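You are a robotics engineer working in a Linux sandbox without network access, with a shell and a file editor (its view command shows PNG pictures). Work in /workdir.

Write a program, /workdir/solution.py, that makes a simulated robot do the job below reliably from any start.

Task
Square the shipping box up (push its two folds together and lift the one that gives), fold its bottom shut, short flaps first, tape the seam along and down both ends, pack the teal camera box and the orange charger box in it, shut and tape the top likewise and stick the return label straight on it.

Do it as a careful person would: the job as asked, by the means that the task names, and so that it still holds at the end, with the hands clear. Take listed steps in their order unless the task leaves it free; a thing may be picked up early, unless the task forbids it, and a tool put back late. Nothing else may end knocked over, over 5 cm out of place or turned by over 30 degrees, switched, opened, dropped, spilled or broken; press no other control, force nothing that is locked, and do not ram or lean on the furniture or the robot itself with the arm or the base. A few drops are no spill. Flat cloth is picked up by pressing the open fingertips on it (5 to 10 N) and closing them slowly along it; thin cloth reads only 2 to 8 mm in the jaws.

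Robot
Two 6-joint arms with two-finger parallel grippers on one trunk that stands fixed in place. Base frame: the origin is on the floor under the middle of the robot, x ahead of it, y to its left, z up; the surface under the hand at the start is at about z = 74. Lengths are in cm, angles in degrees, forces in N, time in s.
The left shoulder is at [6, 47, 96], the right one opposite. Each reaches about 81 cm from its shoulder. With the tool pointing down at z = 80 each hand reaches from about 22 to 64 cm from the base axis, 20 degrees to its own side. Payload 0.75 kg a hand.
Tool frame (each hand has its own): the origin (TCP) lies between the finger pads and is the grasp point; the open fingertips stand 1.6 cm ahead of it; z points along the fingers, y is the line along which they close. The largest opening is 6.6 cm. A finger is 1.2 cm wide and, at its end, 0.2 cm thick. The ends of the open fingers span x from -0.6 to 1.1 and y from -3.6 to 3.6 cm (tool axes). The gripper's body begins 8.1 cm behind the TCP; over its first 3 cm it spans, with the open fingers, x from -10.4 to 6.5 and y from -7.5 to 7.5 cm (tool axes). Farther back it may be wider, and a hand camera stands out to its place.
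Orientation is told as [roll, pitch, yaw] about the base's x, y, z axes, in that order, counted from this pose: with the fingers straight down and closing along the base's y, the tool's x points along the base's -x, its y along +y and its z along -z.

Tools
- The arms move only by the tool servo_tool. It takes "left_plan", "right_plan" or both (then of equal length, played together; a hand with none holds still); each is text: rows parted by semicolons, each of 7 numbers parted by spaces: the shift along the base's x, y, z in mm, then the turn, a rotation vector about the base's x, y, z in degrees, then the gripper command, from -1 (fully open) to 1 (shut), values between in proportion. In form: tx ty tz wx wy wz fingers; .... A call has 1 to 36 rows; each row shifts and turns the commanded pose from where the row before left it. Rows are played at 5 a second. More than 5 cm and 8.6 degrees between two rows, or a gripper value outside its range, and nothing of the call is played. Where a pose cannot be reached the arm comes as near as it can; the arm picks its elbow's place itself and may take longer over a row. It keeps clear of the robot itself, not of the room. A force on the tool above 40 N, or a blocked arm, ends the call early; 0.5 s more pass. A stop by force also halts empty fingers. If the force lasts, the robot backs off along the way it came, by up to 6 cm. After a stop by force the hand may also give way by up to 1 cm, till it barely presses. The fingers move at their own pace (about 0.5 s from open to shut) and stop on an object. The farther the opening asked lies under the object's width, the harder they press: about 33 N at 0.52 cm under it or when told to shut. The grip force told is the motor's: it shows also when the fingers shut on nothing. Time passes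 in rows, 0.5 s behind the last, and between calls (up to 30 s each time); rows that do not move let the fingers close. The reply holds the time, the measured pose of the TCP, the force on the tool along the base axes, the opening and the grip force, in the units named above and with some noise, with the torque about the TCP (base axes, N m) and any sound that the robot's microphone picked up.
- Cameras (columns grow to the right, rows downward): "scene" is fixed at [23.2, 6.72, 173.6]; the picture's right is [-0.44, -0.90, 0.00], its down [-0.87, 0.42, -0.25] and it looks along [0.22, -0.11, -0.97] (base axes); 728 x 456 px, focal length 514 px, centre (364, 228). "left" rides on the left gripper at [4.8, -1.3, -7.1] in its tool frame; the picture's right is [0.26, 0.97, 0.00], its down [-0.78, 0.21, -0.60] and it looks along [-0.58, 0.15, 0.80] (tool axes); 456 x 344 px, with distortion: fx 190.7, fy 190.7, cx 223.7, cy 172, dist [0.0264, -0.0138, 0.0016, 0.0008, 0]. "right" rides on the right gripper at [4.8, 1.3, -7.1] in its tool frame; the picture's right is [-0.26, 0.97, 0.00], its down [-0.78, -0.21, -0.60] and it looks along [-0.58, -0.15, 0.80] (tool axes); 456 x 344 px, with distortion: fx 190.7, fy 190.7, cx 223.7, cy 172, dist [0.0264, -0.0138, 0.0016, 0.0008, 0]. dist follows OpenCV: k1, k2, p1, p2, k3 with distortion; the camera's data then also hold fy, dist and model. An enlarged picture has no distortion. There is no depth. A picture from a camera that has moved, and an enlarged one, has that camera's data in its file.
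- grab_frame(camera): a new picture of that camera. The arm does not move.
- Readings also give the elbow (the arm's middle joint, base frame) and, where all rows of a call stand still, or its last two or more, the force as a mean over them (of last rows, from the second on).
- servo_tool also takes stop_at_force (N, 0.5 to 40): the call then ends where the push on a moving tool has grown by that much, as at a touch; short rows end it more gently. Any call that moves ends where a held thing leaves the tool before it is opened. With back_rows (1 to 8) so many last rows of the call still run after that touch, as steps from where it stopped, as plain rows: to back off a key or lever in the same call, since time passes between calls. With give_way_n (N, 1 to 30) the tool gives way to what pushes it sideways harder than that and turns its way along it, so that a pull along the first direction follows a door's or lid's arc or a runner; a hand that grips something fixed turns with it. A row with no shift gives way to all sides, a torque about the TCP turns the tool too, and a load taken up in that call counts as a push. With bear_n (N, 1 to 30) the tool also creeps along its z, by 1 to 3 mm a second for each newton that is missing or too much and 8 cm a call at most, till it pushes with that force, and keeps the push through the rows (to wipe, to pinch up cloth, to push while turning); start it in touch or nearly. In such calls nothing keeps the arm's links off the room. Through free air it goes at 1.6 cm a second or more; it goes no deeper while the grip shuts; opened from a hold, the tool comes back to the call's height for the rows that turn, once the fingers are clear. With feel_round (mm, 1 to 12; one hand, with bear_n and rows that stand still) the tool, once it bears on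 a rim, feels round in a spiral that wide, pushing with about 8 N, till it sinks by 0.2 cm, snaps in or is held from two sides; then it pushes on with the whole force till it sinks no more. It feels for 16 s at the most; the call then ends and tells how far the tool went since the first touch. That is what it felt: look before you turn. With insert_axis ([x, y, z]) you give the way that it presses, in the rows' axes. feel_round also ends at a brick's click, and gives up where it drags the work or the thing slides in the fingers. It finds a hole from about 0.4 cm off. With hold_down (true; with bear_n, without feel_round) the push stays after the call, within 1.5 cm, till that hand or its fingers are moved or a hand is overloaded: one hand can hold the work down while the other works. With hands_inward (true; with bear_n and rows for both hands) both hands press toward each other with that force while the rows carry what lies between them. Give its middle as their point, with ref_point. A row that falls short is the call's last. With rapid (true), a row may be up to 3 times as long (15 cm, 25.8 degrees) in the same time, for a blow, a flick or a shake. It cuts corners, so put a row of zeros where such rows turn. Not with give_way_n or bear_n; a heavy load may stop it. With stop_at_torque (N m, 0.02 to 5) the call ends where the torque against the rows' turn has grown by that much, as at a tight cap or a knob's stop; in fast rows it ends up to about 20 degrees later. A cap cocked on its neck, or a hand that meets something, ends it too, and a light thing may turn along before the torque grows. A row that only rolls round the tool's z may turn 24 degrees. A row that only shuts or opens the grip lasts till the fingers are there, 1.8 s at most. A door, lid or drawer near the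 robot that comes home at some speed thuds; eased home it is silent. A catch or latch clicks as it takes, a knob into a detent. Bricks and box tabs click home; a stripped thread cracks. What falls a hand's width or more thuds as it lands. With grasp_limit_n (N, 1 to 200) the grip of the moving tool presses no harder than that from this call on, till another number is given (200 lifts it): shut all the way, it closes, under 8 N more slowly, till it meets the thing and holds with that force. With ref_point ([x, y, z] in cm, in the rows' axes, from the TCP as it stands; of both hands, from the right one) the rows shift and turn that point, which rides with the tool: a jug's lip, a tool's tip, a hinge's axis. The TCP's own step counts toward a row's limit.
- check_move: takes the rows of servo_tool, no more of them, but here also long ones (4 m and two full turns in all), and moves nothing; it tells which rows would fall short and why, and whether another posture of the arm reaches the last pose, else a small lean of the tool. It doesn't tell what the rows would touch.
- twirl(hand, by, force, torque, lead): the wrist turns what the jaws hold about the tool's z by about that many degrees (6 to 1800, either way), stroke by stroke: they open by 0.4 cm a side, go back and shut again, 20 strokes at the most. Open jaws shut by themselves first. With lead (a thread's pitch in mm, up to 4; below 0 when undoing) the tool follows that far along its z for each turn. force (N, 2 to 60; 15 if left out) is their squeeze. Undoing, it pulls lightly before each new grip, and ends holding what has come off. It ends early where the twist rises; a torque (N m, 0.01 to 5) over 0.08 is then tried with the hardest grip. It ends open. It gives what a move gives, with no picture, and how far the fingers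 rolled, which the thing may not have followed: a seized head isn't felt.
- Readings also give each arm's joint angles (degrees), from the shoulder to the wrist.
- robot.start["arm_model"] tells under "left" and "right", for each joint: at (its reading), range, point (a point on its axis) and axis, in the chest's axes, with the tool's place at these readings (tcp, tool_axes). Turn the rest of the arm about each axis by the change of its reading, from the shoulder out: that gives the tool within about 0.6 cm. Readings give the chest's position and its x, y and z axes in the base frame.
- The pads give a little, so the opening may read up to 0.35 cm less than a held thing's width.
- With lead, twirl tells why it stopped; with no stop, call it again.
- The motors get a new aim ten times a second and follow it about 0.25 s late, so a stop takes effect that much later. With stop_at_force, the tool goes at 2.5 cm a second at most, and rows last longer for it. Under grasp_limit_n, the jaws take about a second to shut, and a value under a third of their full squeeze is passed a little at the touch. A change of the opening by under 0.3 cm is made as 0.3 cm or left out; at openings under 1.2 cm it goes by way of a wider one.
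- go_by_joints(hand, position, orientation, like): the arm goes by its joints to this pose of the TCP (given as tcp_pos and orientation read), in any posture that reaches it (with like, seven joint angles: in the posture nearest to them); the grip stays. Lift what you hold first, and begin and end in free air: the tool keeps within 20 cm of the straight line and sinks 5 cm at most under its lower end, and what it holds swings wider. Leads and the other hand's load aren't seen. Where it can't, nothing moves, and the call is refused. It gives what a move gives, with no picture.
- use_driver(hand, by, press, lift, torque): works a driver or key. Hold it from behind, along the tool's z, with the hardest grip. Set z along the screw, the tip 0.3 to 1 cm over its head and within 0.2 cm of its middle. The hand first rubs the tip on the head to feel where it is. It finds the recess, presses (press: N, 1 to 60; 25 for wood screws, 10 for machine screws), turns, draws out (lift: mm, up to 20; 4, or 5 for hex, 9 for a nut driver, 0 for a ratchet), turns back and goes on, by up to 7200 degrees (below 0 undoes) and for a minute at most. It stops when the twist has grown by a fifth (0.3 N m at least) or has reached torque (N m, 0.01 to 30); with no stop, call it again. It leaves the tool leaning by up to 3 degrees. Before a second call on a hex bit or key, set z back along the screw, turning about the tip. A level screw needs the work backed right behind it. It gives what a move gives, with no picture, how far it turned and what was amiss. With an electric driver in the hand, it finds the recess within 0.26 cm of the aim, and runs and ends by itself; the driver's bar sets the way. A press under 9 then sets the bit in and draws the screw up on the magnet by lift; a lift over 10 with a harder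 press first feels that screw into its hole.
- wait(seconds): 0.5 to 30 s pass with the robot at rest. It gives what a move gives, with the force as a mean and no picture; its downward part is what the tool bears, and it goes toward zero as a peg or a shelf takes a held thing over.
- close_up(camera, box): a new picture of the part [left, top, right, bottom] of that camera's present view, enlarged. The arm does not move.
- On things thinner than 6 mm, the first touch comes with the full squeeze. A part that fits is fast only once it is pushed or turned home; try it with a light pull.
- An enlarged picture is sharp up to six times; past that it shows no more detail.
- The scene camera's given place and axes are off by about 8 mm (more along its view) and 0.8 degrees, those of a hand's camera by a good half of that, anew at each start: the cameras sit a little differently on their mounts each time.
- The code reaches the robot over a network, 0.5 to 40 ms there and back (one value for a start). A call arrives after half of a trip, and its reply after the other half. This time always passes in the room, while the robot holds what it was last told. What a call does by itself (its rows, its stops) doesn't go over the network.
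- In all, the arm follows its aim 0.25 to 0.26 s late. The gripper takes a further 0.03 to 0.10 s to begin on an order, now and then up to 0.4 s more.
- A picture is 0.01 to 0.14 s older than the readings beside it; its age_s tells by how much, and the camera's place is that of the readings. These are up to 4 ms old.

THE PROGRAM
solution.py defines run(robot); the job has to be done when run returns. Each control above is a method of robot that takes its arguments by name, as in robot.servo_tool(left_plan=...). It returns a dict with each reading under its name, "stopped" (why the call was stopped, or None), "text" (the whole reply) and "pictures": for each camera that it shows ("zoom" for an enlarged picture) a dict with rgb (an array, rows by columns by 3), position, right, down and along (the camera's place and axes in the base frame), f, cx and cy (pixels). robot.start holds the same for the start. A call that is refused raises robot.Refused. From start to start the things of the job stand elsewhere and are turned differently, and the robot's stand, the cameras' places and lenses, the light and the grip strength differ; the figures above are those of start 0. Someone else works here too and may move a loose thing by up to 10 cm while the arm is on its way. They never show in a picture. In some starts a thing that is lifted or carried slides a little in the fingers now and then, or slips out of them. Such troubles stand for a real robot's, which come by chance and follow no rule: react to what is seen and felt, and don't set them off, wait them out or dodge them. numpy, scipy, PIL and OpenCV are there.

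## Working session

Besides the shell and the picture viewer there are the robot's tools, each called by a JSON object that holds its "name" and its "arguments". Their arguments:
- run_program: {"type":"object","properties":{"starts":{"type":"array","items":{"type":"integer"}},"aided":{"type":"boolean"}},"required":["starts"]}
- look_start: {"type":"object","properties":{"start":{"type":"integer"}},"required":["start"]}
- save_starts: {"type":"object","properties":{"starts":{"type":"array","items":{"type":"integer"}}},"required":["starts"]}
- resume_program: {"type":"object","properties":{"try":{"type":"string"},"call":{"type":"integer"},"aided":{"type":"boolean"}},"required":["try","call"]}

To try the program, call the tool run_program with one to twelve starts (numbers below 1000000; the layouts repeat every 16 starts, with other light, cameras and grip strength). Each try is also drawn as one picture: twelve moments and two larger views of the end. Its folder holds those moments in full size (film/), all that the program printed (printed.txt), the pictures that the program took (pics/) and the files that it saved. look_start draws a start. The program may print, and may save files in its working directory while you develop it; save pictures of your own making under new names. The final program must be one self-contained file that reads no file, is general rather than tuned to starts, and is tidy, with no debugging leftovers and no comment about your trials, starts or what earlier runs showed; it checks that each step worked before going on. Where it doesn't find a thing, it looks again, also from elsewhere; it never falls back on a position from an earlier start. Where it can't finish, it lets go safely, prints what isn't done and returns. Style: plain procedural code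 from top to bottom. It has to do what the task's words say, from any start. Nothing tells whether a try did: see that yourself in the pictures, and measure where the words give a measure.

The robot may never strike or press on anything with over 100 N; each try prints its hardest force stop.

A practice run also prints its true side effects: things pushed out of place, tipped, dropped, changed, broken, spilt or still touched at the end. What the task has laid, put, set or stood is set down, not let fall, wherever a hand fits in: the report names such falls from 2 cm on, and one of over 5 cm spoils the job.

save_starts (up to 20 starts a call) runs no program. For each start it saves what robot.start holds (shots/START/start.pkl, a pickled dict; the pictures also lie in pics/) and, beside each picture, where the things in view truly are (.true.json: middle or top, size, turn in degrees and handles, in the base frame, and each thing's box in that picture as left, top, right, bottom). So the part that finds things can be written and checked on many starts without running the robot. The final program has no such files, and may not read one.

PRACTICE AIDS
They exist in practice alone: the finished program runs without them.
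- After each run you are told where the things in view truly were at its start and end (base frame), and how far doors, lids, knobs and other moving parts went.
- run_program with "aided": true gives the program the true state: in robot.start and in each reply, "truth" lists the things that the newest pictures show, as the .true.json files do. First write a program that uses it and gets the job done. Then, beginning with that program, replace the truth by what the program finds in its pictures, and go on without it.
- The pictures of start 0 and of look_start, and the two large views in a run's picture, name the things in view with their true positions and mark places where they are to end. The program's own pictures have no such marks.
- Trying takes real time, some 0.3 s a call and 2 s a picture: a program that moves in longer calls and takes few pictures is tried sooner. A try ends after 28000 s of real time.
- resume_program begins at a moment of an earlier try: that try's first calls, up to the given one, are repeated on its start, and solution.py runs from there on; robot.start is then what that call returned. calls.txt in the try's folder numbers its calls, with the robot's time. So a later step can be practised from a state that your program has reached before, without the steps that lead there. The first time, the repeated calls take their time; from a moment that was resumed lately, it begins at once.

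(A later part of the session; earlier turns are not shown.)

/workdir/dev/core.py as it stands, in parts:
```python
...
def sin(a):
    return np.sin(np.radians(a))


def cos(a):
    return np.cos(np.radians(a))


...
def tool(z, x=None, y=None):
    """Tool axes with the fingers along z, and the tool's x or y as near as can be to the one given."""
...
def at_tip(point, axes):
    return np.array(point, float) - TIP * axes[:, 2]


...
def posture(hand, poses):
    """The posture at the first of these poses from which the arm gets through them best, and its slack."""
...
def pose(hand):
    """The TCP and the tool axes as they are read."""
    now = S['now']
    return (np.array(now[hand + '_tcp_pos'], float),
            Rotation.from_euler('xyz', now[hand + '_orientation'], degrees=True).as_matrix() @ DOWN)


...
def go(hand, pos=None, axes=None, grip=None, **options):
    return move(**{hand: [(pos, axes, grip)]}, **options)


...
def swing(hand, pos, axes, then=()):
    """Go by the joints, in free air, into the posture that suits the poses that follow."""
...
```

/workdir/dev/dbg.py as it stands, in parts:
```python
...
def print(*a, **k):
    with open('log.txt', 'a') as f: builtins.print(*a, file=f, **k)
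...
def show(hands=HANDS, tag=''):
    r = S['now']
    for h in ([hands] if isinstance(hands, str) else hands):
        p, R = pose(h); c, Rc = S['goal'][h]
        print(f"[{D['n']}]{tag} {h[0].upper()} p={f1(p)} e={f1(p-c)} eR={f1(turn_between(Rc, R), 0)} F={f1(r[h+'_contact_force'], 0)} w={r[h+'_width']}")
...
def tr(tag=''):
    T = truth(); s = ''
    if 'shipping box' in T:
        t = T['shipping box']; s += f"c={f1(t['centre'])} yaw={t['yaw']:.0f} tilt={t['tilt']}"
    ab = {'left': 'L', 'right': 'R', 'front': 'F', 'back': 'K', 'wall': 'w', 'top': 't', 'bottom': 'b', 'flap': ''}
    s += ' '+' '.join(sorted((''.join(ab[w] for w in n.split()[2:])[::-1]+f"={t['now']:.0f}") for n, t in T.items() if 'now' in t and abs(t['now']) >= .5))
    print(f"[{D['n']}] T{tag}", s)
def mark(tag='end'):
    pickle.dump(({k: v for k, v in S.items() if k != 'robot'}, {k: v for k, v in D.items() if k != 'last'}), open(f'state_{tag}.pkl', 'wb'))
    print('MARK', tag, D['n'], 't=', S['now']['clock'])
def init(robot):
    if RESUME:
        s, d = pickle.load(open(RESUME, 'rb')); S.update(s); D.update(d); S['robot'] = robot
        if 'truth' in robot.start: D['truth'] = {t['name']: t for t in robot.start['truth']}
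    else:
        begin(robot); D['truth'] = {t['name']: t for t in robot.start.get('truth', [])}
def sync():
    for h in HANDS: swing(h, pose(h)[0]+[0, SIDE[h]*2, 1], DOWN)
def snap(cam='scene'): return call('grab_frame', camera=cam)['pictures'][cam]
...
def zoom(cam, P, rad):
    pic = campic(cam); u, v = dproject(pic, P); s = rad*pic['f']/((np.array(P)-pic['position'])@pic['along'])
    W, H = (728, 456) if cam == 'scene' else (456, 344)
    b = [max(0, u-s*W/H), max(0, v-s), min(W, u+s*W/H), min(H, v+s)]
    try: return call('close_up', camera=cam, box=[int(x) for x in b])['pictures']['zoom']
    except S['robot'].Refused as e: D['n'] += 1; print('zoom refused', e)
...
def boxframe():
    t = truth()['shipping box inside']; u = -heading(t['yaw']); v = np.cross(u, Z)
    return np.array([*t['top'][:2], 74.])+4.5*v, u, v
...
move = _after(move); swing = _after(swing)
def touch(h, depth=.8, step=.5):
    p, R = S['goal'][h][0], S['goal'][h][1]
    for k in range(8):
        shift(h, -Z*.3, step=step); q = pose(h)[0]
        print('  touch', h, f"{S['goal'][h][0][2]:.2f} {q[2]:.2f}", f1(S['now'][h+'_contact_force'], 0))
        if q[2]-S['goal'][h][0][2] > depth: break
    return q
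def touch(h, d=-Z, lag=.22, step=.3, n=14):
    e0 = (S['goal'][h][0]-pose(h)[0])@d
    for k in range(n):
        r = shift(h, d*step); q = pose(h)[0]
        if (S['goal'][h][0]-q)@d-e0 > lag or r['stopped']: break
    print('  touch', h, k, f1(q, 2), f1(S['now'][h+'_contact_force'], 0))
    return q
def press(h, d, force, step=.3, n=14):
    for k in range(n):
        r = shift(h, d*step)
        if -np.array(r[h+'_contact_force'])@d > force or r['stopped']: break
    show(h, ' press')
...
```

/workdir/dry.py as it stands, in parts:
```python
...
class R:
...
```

```bash
cd /workdir; cat dev/dbg.py; cat build.py; cat l; cat m; cat dev/e10.py
```

```text
# ---- development helpers
import json, pickle, os, builtins, time
np.set_printoptions(precision=2, suppress=True, linewidth=200)
D = {'n': 0, 'verbose': True}
def print(*a, **k):
    with open('log.txt', 'a') as f: builtins.print(*a, file=f, **k)
_call = call
def call(name, **kw):
    r = _call(name, **kw); D['n'] += 1; D['last'] = r
    if 'truth' in r: D['truth'] = {t['name']: t for t in r['truth']}
    if 'left_tcp_pos' in r:
        with open('data.jsonl', 'a') as f:
            f.write(json.dumps({'n': D['n'], 'name': name, 'kw': {k: v for k, v in kw.items() if 'plan' not in k}, 'aim': {h: [S['aim'][h][0].tolist(), S['aim'][h][1].tolist()] for h in HANDS},
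                                'goal': {h: [np.array(S['goal'][h][0]).tolist(), S['goal'][h][1].tolist()] for h in HANDS}, 'r': {k: v for k, v in r.items() if k not in ('pictures',)}})+'\n')
        for l in r['text'].split('\n'):
            if not l.startswith(('left_', 'right_', 'left joints', 'right joints', 'chest', 'clock', 'stops so')): print(f"[{D['n']}] >>", l[:170])
    for c, pic in r.get('pictures', {}).items():
        nm = f"p{D['n']:03d}_{'z' if c == 'zoom' else ''}{kw.get('camera', c)[0]}"
        cv2.imwrite(nm+'.png', pic['rgb'][..., ::-1])
        json.dump({**{k: (v.tolist() if hasattr(v, 'tolist') else v) for k, v in pic.items() if k != 'rgb'}, 'truth': r.get('truth'), 'now': {k: v for k, v in S['now'].items() if k.startswith(('left_', 'right_'))}}, open(nm+'.json', 'w'))
    return r
def f1(v, n=1): return ' '.join(f'{x:.{n}f}' for x in v)
def show(hands=HANDS, tag=''):
    r = S['now']
    for h in ([hands] if isinstance(hands, str) else hands):
        p, R = pose(h); c, Rc = S['goal'][h]
        print(f"[{D['n']}]{tag} {h[0].upper()} p={f1(p)} e={f1(p-c)} eR={f1(turn_between(Rc, R), 0)} F={f1(r[h+'_contact_force'], 0)} w={r[h+'_width']}")
def truth(): return D.get('truth', {})
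def tr(tag=''):
    T = truth(); s = ''
    if 'shipping box' in T:
        t = T['shipping box']; s += f"c={f1(t['centre'])} yaw={t['yaw']:.0f} tilt={t['tilt']}"
    ab = {'left': 'L', 'right': 'R', 'front': 'F', 'back': 'K', 'wall': 'w', 'top': 't', 'bottom': 'b', 'flap': ''}
    s += ' '+' '.join(sorted((''.join(ab[w] for w in n.split()[2:])[::-1]+f"={t['now']:.0f}") for n, t in T.items() if 'now' in t and abs(t['now']) >= .5))
    print(f"[{D['n']}] T{tag}", s)
def mark(tag='end'):
    pickle.dump(({k: v for k, v in S.items() if k != 'robot'}, {k: v for k, v in D.items() if k != 'last'}), open(f'state_{tag}.pkl', 'wb'))
    print('MARK', tag, D['n'], 't=', S['now']['clock'])
def init(robot):
    if RESUME:
        s, d = pickle.load(open(RESUME, 'rb')); S.update(s); D.update(d); S['robot'] = robot
        if 'truth' in robot.start: D['truth'] = {t['name']: t for t in robot.start['truth']}
    else:
        begin(robot); D['truth'] = {t['name']: t for t in robot.start.get('truth', [])}
def sync():
    for h in HANDS: swing(h, pose(h)[0]+[0, SIDE[h]*2, 1], DOWN)
def snap(cam='scene'): return call('grab_frame', camera=cam)['pictures'][cam]
def dproject(pic, P):
    d = np.array(P, float)-pic['position']
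    return np.stack([d@pic['right']/(d@pic['along'])*pic['f']+pic['cx'], d@pic['down']/(d@pic['along'])*pic['f']+pic['cy']], -1)
def campic(cam):
    if cam == 'scene': return S['scene']
    p, R = pose(cam); s = 1 if cam == 'right' else -1
    return {'position': p+R@[4.8, 1.3*s, -7.1], 'right': R@[-.26*s, .97, 0], 'down': R@[-.78, -.21*s, -.6], 'along': R@[-.58, -.15*s, .8], 'f': 190.7, 'cx': 223.7, 'cy': 172}
def zoom(cam, P, rad):
    pic = campic(cam); u, v = dproject(pic, P); s = rad*pic['f']/((np.array(P)-pic['position'])@pic['along'])
    W, H = (728, 456) if cam == 'scene' else (456, 344)
    b = [max(0, u-s*W/H), max(0, v-s), min(W, u+s*W/H), min(H, v+s)]
    try: return call('close_up', camera=cam, box=[int(x) for x in b])['pictures']['zoom']
    except S['robot'].Refused as e: D['n'] += 1; print('zoom refused', e)
import re
_m = re.search(r'start(\d+)', os.getcwd()); START = int(_m.group(1)) if _m else 0; VAR = START//16
def boxframe():
    t = truth()['shipping box inside']; u = -heading(t['yaw']); v = np.cross(u, Z)
    return np.array([*t['top'][:2], 74.])+4.5*v, u, v
def margin(hand, pos, axes):
    q = solve(hand, pos, axes, S['joints'][hand])
    return -99 if q is None else float(min((q-LOWEST).min(), (HIGHEST-q).min()))
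def _dump(tag):
    pickle.dump(({k: v for k, v in S.items() if k not in ('robot', 'scene', 'now')} | {'now': {k: v for k, v in S['now'].items() if k not in ('pictures', 'truth')}, 'scene': {k: v for k, v in S['scene'].items() if k != 'rgb'}},
                 {k: v for k, v in D.items() if k != 'last'}), open(f'state_{tag}.pkl', 'wb'))
def _after(f):
    def g(*a, **k):
        r = f(*a, **k); _dump(D['n'])
        if 'out of reach' in r['text'] and D.get('strict', True): show(); raise Abort()
        return r
    return g
move = _after(move); swing = _after(swing)
def touch(h, depth=.8, step=.5):
    p, R = S['goal'][h][0], S['goal'][h][1]
    for k in range(8):
        shift(h, -Z*.3, step=step); q = pose(h)[0]
        print('  touch', h, f"{S['goal'][h][0][2]:.2f} {q[2]:.2f}", f1(S['now'][h+'_contact_force'], 0))
        if q[2]-S['goal'][h][0][2] > depth: break
    return q
def touch(h, d=-Z, lag=.22, step=.3, n=14):
    e0 = (S['goal'][h][0]-pose(h)[0])@d
    for k in range(n):
        r = shift(h, d*step); q = pose(h)[0]
        if (S['goal'][h][0]-q)@d-e0 > lag or r['stopped']: break
    print('  touch', h, k, f1(q, 2), f1(S['now'][h+'_contact_force'], 0))
    return q
def press(h, d, force, step=.3, n=14):
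    for k in range(n):
        r = shift(h, d*step)
        if -np.array(r[h+'_contact_force'])@d > force or r['stopped']: break
    show(h, ' press')
def ang(n): return truth().get('shipping box '+n, {}).get('now')
def check(h, poses):
    p, R = S['aim'][h]; rows = []
    for q, Rq in poses:
        rows.append(' '.join('%.2f' % x for x in (*(10*(q-p)), *turn_between(R, Rq), S['grip'][h]))); p, R = q, Rq
    r = _call('check_move', **{h+'_plan': ';'.join(rows)}); D['n'] += 1
    return r['text']

class Abort(Exception): pass
def run(robot):
    try: exp(robot)
    except Abort: print('ABORT')
    except Exception:
        import traceback; print(traceback.format_exc()[-900:])
def gun(tag=''):
    t = truth().get('red tape gun')
    if not t: print('no gun'); return
    p, R = pose('right'); c = np.array(t['centre']); h = np.array(t['handles'][0])
    print(f"[{D['n']}] GUN{tag} c={f1(c)} yaw={t['yaw']} tilt={t['tilt']} in tool: h={f1(R.T@(h-p))} c-h={f1(R.T@(c-h))} w={S['now']['right_width']} g={S['now']['right_grasp_force']}")
def look_pose(h, eye, target, rolls=range(0, 360, 20)):
    s = 1 if h == 'right' else -1
    C = tool([-.58, -.15*s, .8], x=[-.26*s, .97, 0]); best = None
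    for r in rolls:
        d = unit(np.array(target)-eye); R = turn(d, r)@tool(d, y=Z)@C.T
        p = eye-R@[4.8, 1.3*s, -7.1]; q, sl = posture(h, [(p, R)])
        low = min((p+R@k)[2] for k in ([-10.4, 0, -8], [6.5, 0, -8], [0, 7.5, -8], [0, -7.5, -8], [0, 3.6, 1.6], [0, -3.6, 1.6]))
        sc = min(sl, 15)+min(low-78, 0)*5-abs(wrap(r))*.03
        if best is None or sc > best[0]: best = (sc, p, R)
    return best[1:]
#!/usr/bin/env python3
"""build.py exp.py [try tag]  -> solution.py = libs + dbg + exp ; prints try and call for resume_program"""
import sys,re,pickle,glob,os
exp=open(sys.argv[1]).read(); res='None'
if len(sys.argv)>2:
    d=sorted(glob.glob(f'runs/{sys.argv[2]}*'))[0]; f=os.path.abspath(f"{d}/state_{sys.argv[3] if len(sys.argv)>3 else 'end'}.pkl")
    print('RESUME',d.split('/')[1],'call',pickle.load(open(f,'rb'))[1]['n']); res=repr(f)
libs=re.search(r'#LIBS (.*)',exp); libs=libs.group(1).split() if libs else ['core']
open('solution.py','w').write("\n\n".join(open(f'dev/{l}.py').read() for l in libs+['dbg'])+'\nRESUME='+res+'\n'+exp)
compile(open('solution.py').read(),'solution.py','exec')
#!/bin/bash
for d in /workdir/runs/$1*; do echo "== $(basename $d)"; cut -c1-${2:-200} $d/log.txt | tail -n +${3:-1}; tail -12 $d/printed.txt; done
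#!/bin/bash
# m RUN cols scale [pattern]  -> pics/m.png
rm -f /workdir/pics/m.png; d=$(ls -d /workdir/runs/$1* | head -1); python3 /workdir/mont.py /workdir/pics/m.png $2 $3 $(ls $d/${4:-p[0-9]*}.png)
def exp(robot):
    init(robot)
    c,u,v=boxframe(); m=-u
    Rg=lambda psi: tool(-m*cos(psi)-Z*sin(psi),y=-m*sin(psi)+Z*cos(psi))
    ROL=np.array([-.3,-4.,25.9])
    at=lambda P,psi:(P-Rg(psi)@ROL,Rg(psi))
    P=c-u*6-v*3+Z*(1.25+1.3)
    press('right',-Z,20,step=.4,n=7); gun()
    call('wait',seconds=2); zoom('left',P+Z*2,5)
    shift('right',m*5,step=.5); show('right'); gun(); zoom('left',P+m*3+Z*2,6)
    shift('right',Z*4); gun()
    go('right',*at(P+m*10+Z*3,85),twist=3); gun(); show('right')
    press('right',-Z,18,step=.4,n=12); gun(); zoom('left',P+m*10+Z*2,6)
    shift('right',m*5,step=.5); show('right'); gun(); zoom('left',P+m*13+Z*2,7)
    mark()
```

View /workdir/start0/pics/000_scene.png

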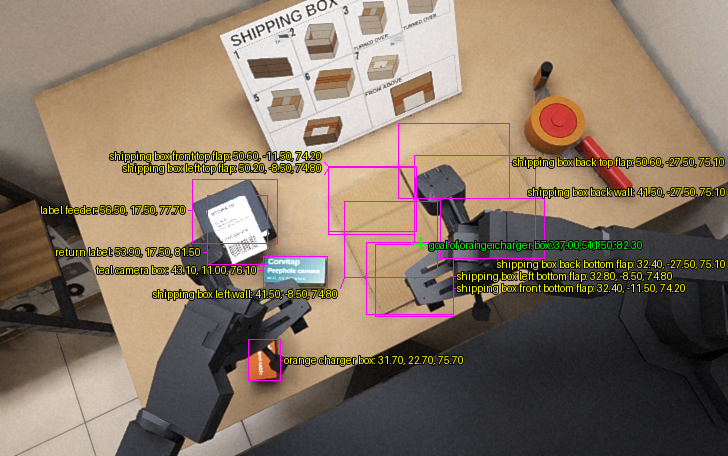

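```bash
cd /workdir; ls runs; ls pics | head -50; cat dev/e8.py; cat dry.py | head -80; python3 - <<'E'
import json
d=json.load(open('shots/3/pics/'+sorted(f for f in __import__('os').listdir('shots/3/pics') if f.endswith('scene.true.json'))[0]))
for t in (d if isinstance(d,list) else d.get('things',d)): print(t)
E
```

```text
002_start8
003_start8
004_start8
005_start10
006_start10
007_start10
008_start10
009_start10
010_start10
011_start10
012_start11
013_start11
013_start2
014_start11
015_start5
016_start10
016_start26
017_start26
018_start5
019_start5
020_start11
021_start3
022_start3
023_start3
024_start3
025_start3
026_start3
027_start3
all0.png
all1.png
m.png
m2.png
def exp(robot):
    init(robot); sync()
    c,u,v=boxframe()
    L=c+u*8; RL=leaning("left",L,tool(-u*sin(15)-Z*cos(15),x=-v))
    E=c-u*14-v*13.1
    RR=tool(v*sin(55)-Z*cos(55),x=-u); low=RR[:,1]*np.sign(-RR[2,1])
    at=lambda P: at_tip(P,RR)-3.3*low
    way=[(at(E+v*2+Z*15),RR),(at(E),RR),(at(E+v*8),RR)]
    print(posture('right',way))
    go('left',at_tip(L+Z*20+u*8,RL),RL,1)
    swing('right',*way[0],way[1:])
    move(left=[(at_tip(L+Z*6,RL),RL,1)],right=[(at(E+v*2+Z*8),RR,-1)]); show()
    move(left=[(at_tip(L+Z*1.2,RL),RL,1)],right=[(at(E+v*2+Z*2.5),RR,-1)],step=1); show()
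    press('left',-Z,16,step=.4,n=6)
    go('right',at(E-v*1.5+Z*2.5)); go('right',at(E-v*1.5+Z*1.2),step=1); q=touch('right',lag=.3,n=8)
    go('right',q+Z*.7); go('right',q+Z*.2,step=.3); show('right')
    press('right',v,12,n=8); tr(); zoom('right',E,5)
    for d in (Z*.7,Z*.7+v*.5,v*1.5,v*1.5-Z*.5,v*1.5-Z*.5,v*1.5-Z*.5,v*1):
        shift('right',d,step=.4); show('right'); tr()
    zoom('scene',c-u*8+Z*5,22); snap('right')
    mark()
#!/usr/bin/env python3
"""dry.py START : kinematic dry run of solution.py (no physics)"""
import sys,os,pickle,json,copy,runpy,shutil,numpy as np
from scipy.spatial.transform import Rotation as Rot
st=int(sys.argv[1]); d=f'/tmp/dry_start{st}'; shutil.rmtree(d,ignore_errors=True); os.makedirs(d)
start=pickle.load(open(f'/workdir/shots/{st%16}/start.pkl','rb'))
T=json.load(open(f'/workdir/shots/{st%16}/pics/000_scene.true.json')); start['truth']=T if isinstance(T,list) else T['things']
os.chdir(d); ns={}; exec(compile(open('/workdir/solution.py').read(),'solution.py','exec'),ns)
S=ns['S']; H=('left','right')
G=np.array([[x,y,z] for x in(-10.4,0,6.5) for y in(-2,2) for z in(-8.1,-11.1)]+[[x,y,z] for x in(-2,2) for y in(-7.5,-4,4,7.5) for z in(-8.1,-11.1)]+[[0,0,-15],[0,0,-20],[0,0,-4],[0,0,0]])
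class R:
    class Refused(Exception): pass
    def __init__(s): s.start=start; s.q=None; s.n=0; s.t=0; s.w={h:6.6 for h in H}; s.said=set()
    def setup(s):
        if s.q is None:
            s.q={h:np.delete(np.array(S['now'][h+'_joint angles'],float),2) for h in H}; s.p={h:copy.deepcopy(S['aim'][h]) for h in H}; s.n=ns['D']['n']
        s.n+=1
    def warn(s,k,m):
        if (s.n,k) not in s.said: s.said.add((s.n,k)); ns['print'](f'  !![{s.n}]',k,m)
    def pts(s,h):
        P,_,t,m=ns['chain'](h,s.q[h]); return t+G@m.T, np.linspace(P[2],P[3],7)
    def chk(s,h):
        g,f=s.pts(h); g2,f2=s.pts('left' if h=='right' else 'right')
        if g[:-2,2].min()<74.8: s.warn(h+' table',round(g[:-2,2].min(),1))
        a=np.vstack([g,f])
        if ((a[:,0]<17)&(a[:,2]<85)).any(): s.warn(h+' body','')
        dd=np.linalg.norm(a[:,None]-np.vstack([g2,f2])[None],axis=-1).min()
        if dd<4: s.warn(h+' other arm',round(dd,1))
    def reply(s,text=''):
        r={'clock':s.t,'stopped':None,'text':text,'truth':start['truth']}
        for h in H:
            _,_,p,m=ns['chain'](h,s.q[h]); F=np.zeros(3)
            r.update({h+'_tcp_pos':p.tolist(),h+'_orientation':Rot.from_matrix(m@ns['DOWN']).as_euler('xyz',degrees=True).tolist(),h+'_contact_force':F.tolist(),h+'_mean force':F.tolist(),h+'_wrist_torque':[0,0,0],h+'_width':s.w[h],h+'_grasp_force':0,h+'_joint angles':np.insert(s.q[h],2,0).tolist()})
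        return r
    def servo_tool(s,**k):
        s.setup(); rows={h:np.array([[float(x) for x in r.split()] for r in k[h+'_plan'].split(';')]) for h in H if h+'_plan' in k}
        for i in range(len(list(rows.values())[0])):
            s.t+=.2
            for h,r in rows.items():
                p,m=s.p[h]; s.p[h]=(p+r[i,:3]/10,Rot.from_rotvec(r[i,3:6],degrees=True).as_matrix()@m); s.w[h]=3.3*(1-r[i,6])
                q=ns['solve'](h,*s.p[h],s.q[h])
                if ns['slack'](q)<0: s.warn(h+' LIMIT',(i,None if q is None else q.round()))
                if q is not None:
                    if np.abs(q-s.q[h]).max()>35: s.warn(h+' fast',(i,q.round()))
                    s.q[h]=q
                s.chk(h)
        s.t+=.5; return s.reply()
    def go_by_joints(s,hand,position,orientation,like):
        s.setup(); m=Rot.from_euler('xyz',orientation,degrees=True).as_matrix()@ns['DOWN']; s.p[hand]=(np.array(position),m)
        q0=s.q[hand]; q=ns['solve'](hand,np.array(position),m,np.delete(np.array(like),2))
        if ns['slack'](q)<0: s.warn(hand+' LIMIT',q)
        for a in np.linspace(0,1,12): s.q[hand]=q0+(q-q0)*a; s.chk(hand)
        s.t+=2; return s.reply()
    def wait(s,seconds): s.setup(); s.t+=seconds; return s.reply()
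    def grab_frame(s,camera): s.setup(); return {'text':'','stopped':None,'pictures':{camera:start['pictures'][camera]}}
    def close_up(s,camera,box): s.setup(); return {'text':'','stopped':None,'pictures':{'zoom':start['pictures'][camera]}}
    def check_move(s,**k): s.setup(); return {'text':''}
r=R(); ns['run'](r)
L=open('log.txt').read().split('\n'); print('\n'.join(l[:200] for l in L if len(sys.argv)>2 or not l.startswith(('[','  touch')))); print('dry t=',round(r.t))
{'name': 'shipping box', 'centre': [41.5, 0.0, 74.2], 'size': [22.0, 10.1, 0.4], 'yaw': -70.0, 'tilt': 0, 'foot_top_z': [74.0, 74.3]}
{'name': 'teal camera box', 'centre': [47.2, 26.9, 76.1], 'size': [11.5, 5.0, 4.2], 'yaw': -158.0, 'tilt': 0, 'foot_top_z': [74.0, 78.2], 'box': [275, 206, 302, 248]}
{'name': 'shipping box inside', 'top': [37.3, -1.5, 82.3], 'size': [20.8, 14.8], 'yaw': -70.0}
{'name': 'orange charger box', 'centre': [33.0, 24.6, 75.7], 'size': [9.0, 5.0, 3.4], 'yaw': 14.0, 'tilt': 0, 'foot_top_z': [74.0, 77.4], 'box': [277, 270, 304, 312]}
{'name': 'return label', 'centre': [61.4, 30.5, 81.5], 'size': [7.6, 11.4, 0.0], 'yaw': -112.0, 'tilt': 0, 'foot_top_z': [81.4, 81.6], 'box': [265, 144, 304, 186]}
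{'name': 'shipping box left bottom flap', 'centre': [32.3, -0.1, 74.8], 'handles': [[30.1, -3.6, 74.9]], 'moves': 'turns', 'axis': [0.34, -0.94, 0.03], 'pivot': [36.1, 1.2, 74.8], 'now': 0.0, 'shut_open': [90.0, 0.0], 'box': [359, 284, 430, 329]}
{'name': 'shipping box front bottom flap', 'centre': [32.9, -3.1, 74.2], 'handles': [[28.7, -0.8, 74.2]], 'moves': 'turns', 'axis': [-0.34, 0.94, 0.0], 'pivot': [36.7, -1.7, 74.2], 'now': 0.0, 'shut_open': [90.0, 0.0], 'box': [367, 289, 435, 331]}
{'name': 'shipping box left wall', 'centre': [40.5, 2.8, 74.8], 'moves': 'turns', 'axis': [-0.94, -0.34, 0.0], 'pivot': [43.2, -4.7, 74.9], 'now': 2.0, 'shut_open': [90.0, 0.0], 'box': [348, 243, 412, 297]}
{'name': 'shipping box back bottom flap', 'centre': [38.3, -18.2, 75.1], 'handles': [[36.4, -22.6, 75.1]], 'moves': 'turns', 'axis': [0.34, -0.94, 0.0], 'pivot': [42.1, -16.8, 75.1], 'now': 0.0, 'shut_open': [90.0, 0.0], 'box': [425, 260, 518, 314]}
{'name': 'shipping box back wall', 'centre': [46.9, -15.1, 75.1], 'moves': 'turns', 'axis': [-0.94, -0.34, 0.0], 'pivot': [50.6, -25.4, 74.9], 'now': 178.0, 'shut_open': [90.0, 0.0], 'box': [410, 220, 508, 267]}
{'name': 'shipping box left top flap', 'centre': [48.7, 5.8, 74.8], 'handles': [[51.8, 6.8, 74.8]], 'moves': 'turns', 'axis': [-0.34, 0.94, -0.03], 'pivot': [44.9, 4.4, 74.8], 'now': 0.0, 'shut_open': [90.0, 0.0], 'box': [342, 213, 409, 259]}
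{'name': 'shipping box front top flap', 'centre': [50.1, 3.0, 74.2], 'handles': [[53.1, 4.1, 74.2]], 'moves': 'turns', 'axis': [0.34, -0.94, 0.0], 'pivot': [46.3, 1.7, 74.2], 'now': 0.0, 'shut_open': [90.0, 0.0], 'box': [341, 212, 411, 243]}
{'name': 'shipping box back top flap', 'centre': [55.5, -12.0, 75.1], 'handles': [[58.5, -10.9, 75.1]], 'moves': 'turns', 'axis': [-0.34, 0.94, 0.0], 'pivot': [51.7, -13.4, 75.1], 'now': 0.0, 'shut_open': [90.0, 0.0], 'box': [403, 192, 493, 241]}
{'name': 'label feeder', 'centre': [63.8, 29.5, 77.7], 'size': [12.0, 11.8, 7.5], 'yaw': -112.0, 'tilt': 0, 'foot_top_z': [74.0, 81.5], 'box': [254, 132, 320, 198]}
```

```bash
cd /workdir; ls -la dev; for i in 3 4 5; do echo "#### e$i"; cat dev/e$i.py; done 2>/dev/null | cut -c1-220 | head -120
```

```text
total 92
drwxr-xr-x 2 agent agent  4096 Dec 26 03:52 .
drwxr-xr-x 7 agent agent  4096 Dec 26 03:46 ..
-rw-r--r-- 1 agent agent  9733 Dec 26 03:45 core.py
-rw-r--r-- 1 agent agent  7241 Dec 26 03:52 dbg.py
-rw-r--r-- 1 agent agent   863 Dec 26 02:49 e1.py
-rw-r--r-- 1 agent agent   668 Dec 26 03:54 e10.py
-rw-r--r-- 1 agent agent   792 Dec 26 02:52 e2.py
-rw-r--r-- 1 agent agent  1065 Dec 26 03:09 e3.py
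-rw-r--r-- 1 agent agent   742 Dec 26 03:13 e4.py
-rw-r--r-- 1 agent agent   882 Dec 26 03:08 e5.py
-rw-r--r-- 1 agent agent   804 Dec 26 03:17 e6.py
-rw-r--r-- 1 agent agent   930 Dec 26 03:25 e7.py
-rw-r--r-- 1 agent agent  1029 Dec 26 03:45 e8.py
-rw-r--r-- 1 agent agent   937 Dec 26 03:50 e9.py
-rw-r--r-- 1 agent agent 10200 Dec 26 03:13 lib0.py
-rw-r--r-- 1 agent agent  1014 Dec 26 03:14 t_fit.py
-rw-r--r-- 1 agent agent   454 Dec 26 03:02 t_fk.py
-rw-r--r-- 1 agent agent   991 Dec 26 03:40 t_top.py
#### e3
#START 10
def run(robot):
    init(robot)
    c=np.array([36.6,-3.7,74]); yaw=-82
    for tl,trr in ((15,15),(0,0),(30,15)):
        print('tilts',tl,trr)
        u=-np.array([cd(yaw),sd(yaw),0]); v=np.cross(u,Z)
        RL=frame(-u*sd(tl)-Z*cd(tl),x=-v); RR=frame(u*sd(trr)-Z*cd(trr),x=-v)
        L=c+u*11.2; Rr=c-u*27.2
        path(left=[(tip(L+u*1+Z*5,RL),RL,1)],right=[(tip(Rr-u*1.5+Z*5,RR),RR,1)],quiet=True)
        path(left=[(tip(L+u*0.8+Z*-.8,RL),RL,1)],right=[(tip(Rr-u*1.5-Z*1,RR),RR,1)],step=1,quiet=True)
        path(left=[(meas('left')[0]+Z*.2,)],right=[(meas('right')[0]+Z*.1,)],step=1,quiet=True)
        r=rel('right',u*4,step=.6); show('',['left']); tr()
        for k in range(2):
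            r=path(left=[(None,)]*15,right=[(None,)]*15,hands_inward=True,bear_n=30); tr()
            if r['stopped'] or wall()>5: break
        for k in range(2):
            if wall()>5 or r['stopped']: break
            r=rel('right',Z*1.2+u*.5,step=.3); tr()
        if wall()>5: break
        mark()
        break
    zoom('scene',c-u*8+Z*5,22)
    mark()
#### e4
def run(robot):
    init(robot); rng=np.random.default_rng(int(abs(robot.start['left_tcp_pos'][0])*100)); sync(); show()
    for i in range(12):
        T={}
        for h,s in SIDE.items():
            while True:
                p=np.array([rng.uniform(26,44),s*rng.uniform(10,40),rng.uniform(92,108)])
                R=rpy(-s*rng.uniform(-10,70),rng.uniform(-30,20),rng.uniform(-40,40))
                q=ik(h,p,R)
                if q is not None and (q>LO+8).all() and (q<HI-8).all() and q[4]>15 and abs(q[3])<110: break
            T[h]=[(p,R,1)]
        path(**T,quiet=True,step=4,turn=8)
        for k in range(3):
            path(**{h:[(G['cmd'][h][0]+rng.normal(0,[1.5,1,.5][k],3),)] for h in SIDE},step=.8,quiet=True)
    mark()
#### e5
#START 10
def run(robot):
    init(robot)
    c=np.array([36.6,-3.7,74]); yaw=-82
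    u=-np.array([cd(yaw),sd(yaw),0]); v=np.cross(u,Z)
    L=c+u*11; Rr=c-u*27
    go('right',[30,-35,100])
    R=frame(v*sd(25)-Z*cd(25),x=-v)
    go('left',tip(L-v*11+Z*8,R),R,-1); go('left',tip(L-v*11+Z*2,R),R,-1); snap('left'); zoom('left',L-v*5,2.5); zoom('left',L-v*13,3)
    rel('left',Z*10)
    R=frame(-u*sd(10)-Z*cd(10),x=u)
    go('left',tip(L-v*5+u*3+Z*8,R),R,-1); go('left',tip(L-v*5+u*3+Z*1.5,R),R,-1); snap('left'); zoom('left',L-v*5,2.5)
    rel('left',Z*15); go('left',[30,30,100],rpy(0,0,0))
    R=frame(v*sd(15)-Z*cd(15),x=-v)
    go('right',tip(Rr-v*11+Z*8,R),R,-1); go('right',tip(Rr-v*11+Z*2.5,R),R,-1); zoom('right',Rr-v*5+Z,2.5); zoom('right',Rr-v*13+Z,3)
    M=c-u*6
    go('right',tip(M-v*15+Z*2.5,R),R,-1); zoom('right',M-v*13+Z*.5,3); zoom('right',M-v*6+Z*.5,3)
    mark()
```

```bash
cd /workdir; for r in 006 007 008 009 010 011 012; do d=$(ls -d runs/$r*|head -1); echo "== $d"; (cat $d/log.txt 2>/dev/null || cat $d/printed.txt) | cut -c1-150 | tail -22; done
```

```text
== runs/006_start10
      T  | shipping c=[36.6, -2.8, 74.2] yaw=-82.0 tilt=0 sz=[22.0, 10.1, 0.4] z=[74.0, 74.4] in=[32.2, -3.4, 82.4],-82.0 Lw=2 Kw=178 Lt=0 Lb=0 Kb=0 F
[7] R p=40.2 -30.2 75.9 e=0.0 -1.5 0.5 eR=1 0 -2 F=-5 -10 4 w=0.0
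      T  | shipping c=[36.7, -2.7, 74.2] yaw=-82.0 tilt=0 sz=[22.0, 10.1, 0.4] z=[74.0, 74.4] in=[32.3, -3.3, 82.4],-82.0 Lw=2 Kw=178 Lt=0 Lb=0 Kb=0 F
[8] R p=39.9 -30.2 76.0 e=-0.2 -1.5 -0.4 eR=0 1 -2 F=1 -6 -8 w=0.0
      T  | shipping c=[36.6, -2.7, 74.2] yaw=-82.0 tilt=0 sz=[22.0, 10.1, 0.4] z=[74.0, 74.4] in=[32.2, -3.3, 82.4],-82.0 Lw=2 Kw=178 Lt=0 Lb=0 Kb=0 F
[9] R p=40.0 -30.2 77.1 e=-0.2 -1.3 -0.4 eR=0 1 -2 F=2 -6 -8 w=0.0
      T  | shipping c=[36.6, -2.7, 74.5] yaw=-82.0 tilt=2 sz=[22.0, 10.1, 0.4] z=[74.0, 75.1] in=[32.2, -3.0, 82.7],-82.0 Lw=2 Kw=178 Lt=0 Lb=0 Kb=0 F
[10] R p=39.9 -30.0 79.3 e=-0.3 -1.0 -0.4 eR=0 1 -2 F=1 -3 -6 w=0.0
      T  | shipping c=[36.6, -2.6, 75.2] yaw=-82.0 tilt=5 sz=[22.0, 10.1, 0.4] z=[74.0, 76.3] in=[32.1, -2.5, 83.3],-82.0 Lw=2 Kw=178 Lt=0 Lb=0 Kb=0 F
[12] R p=40.0 -29.4 82.8 e=0.0 -1.5 -0.5 eR=0 1 -2 F=1 -6 -6 w=0.0
      T  | shipping c=[36.7, -2.5, 76.2] yaw=-82.0 tilt=10 sz=[22.0, 10.1, 0.4] z=[74.0, 78.3] in=[32.1, -1.7, 84.2],-82.0 Lw=2 Lt=0 Kw=178 Lb=0 Ft=0 
[13] R p=40.7 -28.4 86.2 e=1.1 -3.0 -0.4 eR=-1 1 -3 F=1 -14 -3 w=0.0
      T  | shipping c=[37.0, -2.2, 77.1] yaw=-80.0 tilt=16 sz=[22.0, 10.1, 0.4] z=[74.0, 80.2] in=[32.2, -0.8, 85.0],-80.0 Lw=2 Lt=0 Kw=178 Lb=0 Ft=0 
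[15] R p=41.8 -27.1 89.0 e=2.6 -5.1 -0.2 eR=-1 -1 -6 F=3 -22 2 w=0.0
      T  | shipping c=[37.4, -1.7, 77.9] yaw=-78.0 tilt=20 sz=[22.0, 10.1, 0.4] z=[74.0, 81.8] in=[32.5, 0.1, 85.6],-78.0 Lw=2 Lt=0 Kw=178 Lb=0 Ft=0 K
[16]STOP R p=42.2 -27.0 89.3 e=3.5 -8.8 -1.4 eR=-2 -1 -6 F=6 0 2 w=0.0
    >> stopped in row 4 (right hand): the arm was blocked; the commanded pose is now the measured one
      T  | shipping c=[37.5, -1.7, 78.0] yaw=-78.0 tilt=20 sz=[22.0, 10.1, 0.4] z=[74.0, 82.0] in=[32.5, 0.2, 85.7],-78.0 Lw=2 Lt=0 Kw=178 Lb=0 Ft=0 K
[17]STOP R p=43.2 -25.7 90.5 e=5.2 -11.6 -0.8 eR=-2 -1 -6 F=6 1 1 w=0.0
    >> stopped in row 17 (right hand): the arm was blocked; the commanded pose is now the measured one
      T  | shipping c=[38.4, -0.7, 78.3] yaw=-77.0 tilt=22 sz=[22.0, 10.1, 0.4] z=[74.0, 82.6] in=[33.3, 1.3, 85.9],-77.0 Lw=2 Lt=0 Kw=178 Lb=0 Ft=0 K
STATE  {"n": 18, "grip": {"left": 1, "right": 1}, "cmd": {"left": [[34.883804879731066, 8.51136279646506, 74.63137084989847], [[-0.9902680687415704, -
== runs/007_start10
      T c=[37.3, -4.2, 74.2] yaw=-81 tilt=0 bF=0 bK=0 bL=0 tF=0 tK=0 tL=0 wK=178 wL=2 in=[32.8, -4.9, 82.3],-81
[24] R p=42.1 -31.9 77.8 e=-0.2 0.2 -0.6 eR=0 1 0 F=6 1 -7 w=0.0
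      T c=[37.3, -4.2, 74.2] yaw=-81 tilt=0 bF=0 bK=0 bL=0 tF=0 tK=0 tL=0 wK=178 wL=2 in=[32.8, -4.9, 82.3],-81
[25] R p=42.1 -31.9 78.6 e=-0.2 0.2 -0.5 eR=0 1 0 F=5 -1 -8 w=0.0
      T c=[37.3, -4.2, 74.2] yaw=-81 tilt=0 bF=0 bK=0 bL=0 tF=0 tK=0 tL=0 wK=178 wL=2 in=[32.8, -4.9, 82.3],-81
tilts 30 0
[30] L p=35.2 8.4 75.1 e=-0.2 0.2 0.7 eR=-0 0 0 F=-8 12 14 w=0.02
[30] R p=41.8 -32.2 75.6 e=-0.0 0.3 0.5 eR=1 0 0 F=-3 -1 11 w=0.0
[31] L p=35.6 7.7 75.1 e=0.1 0.4 0.7 eR=-0 0 1 F=-12 14 16 w=0.02
[31] R p=41.7 -31.3 75.7 e=0.3 -1.2 0.3 eR=-0 1 -1 F=-8 -10 10 w=0.0
      T c=[37.2, -4.2, 74.2] yaw=-81 tilt=0 bF=0 bK=0 bL=0 tF=0 tK=0 tL=0 wK=178 wL=2 in=[32.8, -4.9, 82.3],-81
[32]STOP L p=35.7 7.7 75.0 e=0.0 1.6 0.7 eR=0 1 1 F=1 -0 3 w=0.0
[32]STOP R p=41.7 -31.3 75.6 e=0.5 -2.7 0.2 eR=-1 1 -1 F=2 1 4 w=0.0
    >> stopped in row 4 (left hand): the force on the tool passed its limit at 42 N (the readings are from after the stop); the commanded pose is now 
      T c=[37.2, -4.2, 74.2] yaw=-81 tilt=0 bF=0 bK=0 bL=0 tF=0 tK=0 tL=0 wK=178 wL=2 in=[32.8, -4.9, 82.4],-81
[33] R p=41.5 -31.3 75.9 e=-0.2 -0.1 -0.6 eR=-0 0 0 F=7 2 -7 w=0.0
      T c=[37.3, -4.2, 74.2] yaw=-81 tilt=0 bF=0 bK=0 bL=0 tF=0 tK=0 tL=0 wK=178 wL=2 in=[32.9, -4.9, 82.3],-81
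[34] R p=41.5 -31.4 76.6 e=-0.2 -0.1 -0.7 eR=-0 1 0 F=2 2 -8 w=0.0
      T c=[37.3, -4.2, 74.2] yaw=-81 tilt=0 bF=0 bK=0 bL=0 tF=0 tK=0 tL=0 wK=178 wL=2 in=[32.9, -4.9, 82.3],-81
[35] R p=41.5 -31.4 77.4 e=-0.2 -0.1 -0.6 eR=-0 1 0 F=3 1 -6 w=0.0
      T c=[37.3, -4.2, 74.2] yaw=-81 tilt=0 bF=0 bK=0 bL=0 tF=0 tK=0 tL=0 wK=178 wL=2 in=[32.9, -4.9, 82.3],-81
STATE  {"n": 39, "grip": {"left": 1, "right": 1}, "cmd": {"left": [[35.44, 8.1, 80.08], [[-0.9859419742821898, -0.14984748165281103, 0.073919926886112
== runs/008_start10
STATE  {"n": 123, "grip": {"left": 1, "right": 1}, "cmd": {"left": [[26.540685208425565, 23.299887257044098, 100.21969734004577], [[-0.763932084620329
== runs/009_start10
      T c=[37.4, 1.5, 74.2] yaw=-78 tilt=0 bF=0 bK=0 bL=0 tF=0 tK=0 tL=0 wK=178 wL=2 in=[33.0, 0.6, 82.4],-78
[30] R p=42.8 -25.6 77.3 e=2.3 -5.6 -1.1 eR=-1 1 -5 F=4 -21 -7 w=0.0
      T c=[37.5, 1.6, 74.5] yaw=-77 tilt=2 bF=0 bK=0 bL=0 tF=0 tK=0 tL=0 wK=178 wL=2 in=[33.0, 0.9, 82.7],-77
tilts 30 0
[35] L p=34.4 14.3 75.2 e=-0.3 0.2 0.6 eR=-0 -1 -1 F=-13 15 26 w=0.0
[35] R p=42.7 -26.9 75.7 e=0.1 -0.2 1.1 eR=1 -0 -0 F=-2 -2 13 w=0.0
[36] L p=34.3 14.3 75.2 e=-0.1 0.0 -0.2 eR=-0 0 1 F=4 -3 -3 w=0.0
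[36] R p=42.5 -27.1 75.7 e=-0.2 -0.2 -0.2 eR=1 1 -0 F=6 4 -6 w=0.0
[37] R p=42.1 -24.4 76.4 e=-0.0 -0.5 0.5 eR=1 0 -0 F=-7 -5 2 w=0.0
[37] L p=34.3 14.3 75.2 e=-0.1 0.0 -0.2 eR=-0 -0 0 F=4 -3 -3 w=0.0
      T c=[37.0, 2.2, 74.2] yaw=-79 tilt=0 bF=0 bK=0 bL=0 tF=0 tK=0 tL=0 wK=178 wL=2 in=[32.6, 1.3, 82.4],-79
[38] R p=42.3 -23.4 76.2 e=0.7 -2.3 0.3 eR=-0 0 -1 F=-8 -13 5 w=0.0
[38] L p=34.3 14.4 75.2 e=-0.1 0.1 -0.2 eR=-0 -0 0 F=2 -1 -0 w=0.0
      T c=[36.9, 3.1, 74.3] yaw=-78 tilt=1 bF=0 bK=0 bL=0 tF=0 tK=0 tL=0 wK=178 wL=2 in=[32.5, 2.0, 82.5],-78
[39] R p=43.0 -23.1 76.2 e=1.8 -4.0 0.3 eR=-1 0 -3 F=-6 -20 6 w=0.0
[39] L p=34.3 14.5 75.2 e=-0.1 0.2 -0.2 eR=0 -0 0 F=1 1 3 w=0.0
      T c=[37.1, 3.3, 74.3] yaw=-77 tilt=1 bF=0 bK=0 bL=0 tF=0 tK=0 tL=0 wK=178 wL=2 in=[32.8, 2.1, 82.5],-77
[40] R p=42.9 -23.1 76.5 e=1.8 -4.5 -0.6 eR=-1 1 -3 F=0 -17 -2 w=0.0
      T c=[37.0, 3.3, 74.4] yaw=-77 tilt=0 bF=0 bK=0 bL=0 tF=0 tK=0 tL=0 wK=178 wL=2 in=[32.7, 2.2, 82.6],-77
[41] R p=42.8 -23.0 77.0 e=1.8 -4.9 -1.4 eR=-2 2 -3 F=4 -15 -8 w=0.0
      T c=[37.0, 3.3, 74.5] yaw=-77 tilt=1 bF=0 bK=0 bL=0 tF=0 tK=0 tL=0 wK=178 wL=2 in=[32.7, 2.3, 82.8],-77
STATE  {"n": 45, "grip": {"left": 1, "right": 1}, "cmd": {"left": [[33.97, 15.1, 80.21], [[-0.981627183447664, -0.1652454372666754, 0.0954044976882724
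== runs/010_start10
[1] R p=30.2 -34.8 100.4 e=0.2 0.2 0.4 eR=0 0 -0 F=7 4 0 w=6.6
[2] L p=23.4 5.9 83.5 e=-0.1 0.3 -0.0 eR=1 -0 -0 F=-1 10 2 w=6.6
[3] L p=23.6 5.5 79.7 e=0.0 -0.0 2.2 eR=0 -1 -0 F=-1 -2 4 w=6.6
[7] L p=23.4 6.1 88.0 e=-0.1 0.5 0.6 eR=2 -0 -0 F=0 -0 -7 w=6.6
[8] L p=29.5 10.1 85.4 e=-0.1 0.3 1.8 eR=-0 1 0 F=-5 8 1 w=6.6
[9] L p=29.8 9.8 79.3 e=0.2 0.1 2.3 eR=-0 0 -0 F=1 -1 4 w=6.6
[12] L p=29.5 10.1 92.7 e=-0.2 0.4 0.6 eR=1 1 -0 F=0 -1 -6 w=6.6
[13] L p=30.2 29.8 101.8 e=0.2 -0.2 1.8 eR=0 -0 -0 F=8 -4 3 w=6.6
[14] R p=29.0 -32.1 84.4 e=-0.0 -0.0 0.8 eR=1 -0 -0 F=1 1 5 w=6.6
[15] R p=29.0 -32.0 79.0 e=-0.0 0.0 0.9 eR=1 -0 -0 F=0 2 5 w=6.6
[18] R p=22.5 -13.2 78.5 e=0.4 -1.4 0.5 eR=0 -0 0 F=-2 -8 2 w=6.6
STATE  {"n": 20, "grip": {"left": -1, "right": -1}, "cmd": {"left": [[30.0, 30.0, 100.0], [[-1.0, 0.0, 0.0], [0.0, 1.0, 0.0], [0.0, 0.0, -1.0]]], "rig
== runs/011_start10
tilts 15 15
[4] R p=39.7 -30.1 76.0 e=-0.2 -1.5 0.2 eR=1 1 -2 F=-3 -8 1 w=0.0
[4] L p=34.6 9.1 75.2 e=-0.1 0.0 -0.2 eR=0 -1 -0 F=4 -4 4 w=0.0
      T c=[36.6, -2.6, 74.2] yaw=-82 tilt=0 bF=0 bK=0 bL=0 tF=0 tK=0 tL=0 wK=178 wL=2 in=[32.2, -3.2, 82.4],-82
[5]STOP L p=35.4 9.0 75.2 e=0.7 0.0 -0.2 eR=2 0 -0 F=1 -1 3 w=0.0
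[5]STOP R p=40.5 -30.1 75.9 e=0.6 -1.5 0.1 eR=-1 0 -2 F=5 1 -0 w=0.0
    >> stopped in row 6 (left hand): the force on the tool passed its limit at 40 N (the readings are from after the stop); the commanded pose is now 
      T c=[37.3, -2.6, 74.2] yaw=-82 tilt=0 bF=0 bK=0 bL=0 tF=0 tK=0 tL=0 wK=178 wL=2 in=[32.9, -3.2, 82.4],-82
STATE  {"n": 5, "grip": {"left": 1, "right": 1}, "cmd": {"left": [[35.38, 9.04, 75.24], [[-0.990507954606507, -0.13451155455462852, 0.0282954687632337
STATE  {"n": 6, "grip": {"left": 1, "right": 1}, "cmd": {"left": [[35.38, 9.04, 75.24], [[-0.990507954606507, -0.13451155455462852, 0.0282954687632337
== runs/012_start11
[2] R p=29.0 -26.3 76.9 e=0.0 0.1 1.8 eR=1 -0 0 F=1 2 4 w=6.59
[3] R p=28.7 -26.6 78.2 e=-0.3 -0.3 1.0 eR=-0 0 0 F=2 2 -6 w=6.59
[4] R p=30.8 -26.8 78.7 e=-0.4 -0.2 1.6 eR=0 -0 0 F=-7 -5 2 w=6.59
      T  bF=0 bK=0 bL=0 tF=0 tK=0 tL=0 wK=178 wL=2 in=[41.9, -8.3, 82.3],-97
[5] R p=30.6 -27.1 79.9 e=-0.7 -0.5 0.9 eR=-0 1 0 F=-1 -0 -7 w=6.59
      T  bF=0 bK=0 bL=0 tF=0 tK=0 tL=0 wK=178 wL=2 in=[41.9, -8.3, 82.3],-97
[6] R p=31.1 -27.1 81.2 e=-0.6 -0.4 0.8 eR=-0 1 0 F=-1 0 -8 w=6.59
      T  bF=0 bK=0 bL=0 tF=0 tK=0 tL=0 wK=178 wL=2 in=[41.9, -8.3, 82.3],-97
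[7] R p=32.0 -27.1 83.0 e=-0.7 -0.3 0.7 eR=-0 1 0 F=-1 -1 -9 w=6.59
      T  bF=0 bK=0 bL=0 tF=0 tK=0 tL=0 wK=178 wL=2 in=[41.9, -8.3, 82.3],-97
[8] R p=33.5 -27.2 84.5 e=-0.6 -0.3 0.7 eR=-0 1 0 F=-2 -0 -6 w=6.59
      T  bF=0 bK=0 bL=0 tF=0 tK=0 tL=0 wK=178 wL=2 in=[41.9, -8.3, 82.3],-97
[9] R p=35.2 -27.2 85.9 e=-0.6 -0.1 1.0 eR=0 0 0 F=-5 -4 -2 w=6.59
      T  bF=0 bK=0 bL=0 tF=0 tK=0 tL=0 wK=178 wL=2 in=[41.9, -8.3, 82.3],-97
[10] R p=37.4 -27.4 86.9 e=-0.4 -0.1 1.4 eR=0 0 0 F=-8 -5 -1 w=6.59
      T  bF=0 bK=0 bL=0 tF=0 tK=0 tL=0 wK=178 wL=2 in=[41.9, -8.3, 82.3],-97
[12] R p=30.8 -26.5 88.7 e=-0.0 0.0 1.2 eR=0 0 0 F=8 7 -4 w=6.59
      T  bF=0 bK=0 bL=0 tF=0 tK=0 tL=0 wK=178 wL=2 in=[41.9, -8.3, 82.3],-97
      T  bF=0 bK=0 bL=0 tF=0 tK=0 tL=0 wK=178 wL=2 in=[42.0, -8.3, 82.3],-97
      T  bF=0 bK=0 bL=0 tF=0 tK=0 tL=0 wK=178 wL=2 in=[42.0, -8.3, 82.3],-97
      T  bF=0 bK=0 bL=0 tF=0 tK=0 tL=0 wK=178 wL=2 in=[42.0, -8.3, 82.3],-97
STATE  {"n": 16, "grip": {"left": 1, "right": -1}, "cmd": {"left": [[46.707691843920365, -6.069282820727462, 75.38564064605511], [[-0.9925461516413221
```

```bash
cd /workdir; cat > dev/e11.py <<'E'
def exp(robot):
    init(robot); sync()
    c,u,v=boxframe()
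    L=c-u*5; RL=tool(-u*sin(30)-Z*cos(30),y=v)
    RL=max((RL,RL@np.diag([-1,-1,1])),key=lambda R: R[2,0]*-1)
    s=-14
    E=c+u*s-v*13.1; H=c+u*s-v*5.1+Z*.9
    RR=tool(v*sin(55)-Z*cos(55),x=-u); low=RR[:,1]*np.sign(-RR[2,1])
    at=lambda P: at_tip(P,RR)-3.3*low
    way=[(at(E+v*2+Z*15),RR),(at(E),RR),(at(E+v*8),RR)]
    print(posture('right',way),posture('left',[(at_tip(L+Z*12,RL),RL),(at_tip(L,RL),RL)]))
    swing('left',at_tip(L+Z*20+u*8,RL),RL,[(at_tip(L,RL),RL)])
    swing('right',*way[0],way[1:])
    move(left=[(at_tip(L+Z*6,RL),RL,-1)],right=[(at(E-v*1.5+Z*8),RR,-1)])
    move(left=[(at_tip(L+Z*2,RL),RL,-1)],right=[(at(E-v*1.5+Z*1.5),RR,-1)],step=1); show()
    press('left',-Z,18,step=.4,n=8)
    q=touch('right',lag=.3,n=9)
    go('right',q+Z*.7); go('right',q+Z*.2,step=.3); show('right')
    press('right',v,12,n=10); tr(); zoom('right',E,5)
    p0=pose('right')[0]; off=p0-at(E+v*.4+Z*.2); print('off',off@v,off[2])
    go('right',p0+Z*.7,step=.3); go('right',p0+Z*.8+v*1.2,step=.3); show('right'); tr()
    arc=lambda a,r=6.3: at(H+r*(-v*cos(a)+Z*sin(a)))+off
    for top in (15,30,60,95):
        move(right=[(arc(a),) for a in range(5,top+1,5)],step=.8); show('right'); snap(); tr(' up')
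        move(right=[(arc(a),) for a in range(top,-1,-5)],step=.8); snap(); tr(' down')
    mark()
E
python3 build.py dev/e11.py; python3 dry.py 3
```

```text
(array([ 58.59,   3.78, 131.86, -96.34,  30.94,  31.97]), np.float64(34.17938094137527)) (array([ 51.06,  43.04,  64.72,  13.42,  44.39, -26.23]), np.float64(15.394282401278275))
  !![3] left other arm 3.9
  !![4] right other arm 3.1
off 2.1424386047917343 -0.08344440270153086
  !![51] right other arm 4.0
  !![53] right other arm 3.4
MARK end 54 t= 55.70000000000024

dry t= 56
```

```bash
cd /workdir; sed -i 's/s=-14/s=-16/; s/L=c-u\*5;/L=c-u*4;/' dev/e11.py; python3 build.py dev/e11.py; python3 dry.py 3
```

```text
(array([  55.36,    1.94,  134.36, -100.37,   28.81,   33.94]), np.float64(33.95013658402942)) (array([ 50.7 ,  41.  ,  68.52,  14.09,  42.76, -27.31]), np.float64(17.15258603146649))
  !![3] left other arm 3.6
  !![4] right other arm 2.5
off 2.1754003633983214 -0.12782303893585834
MARK end 54 t= 55.70000000000024

dry t= 56
```

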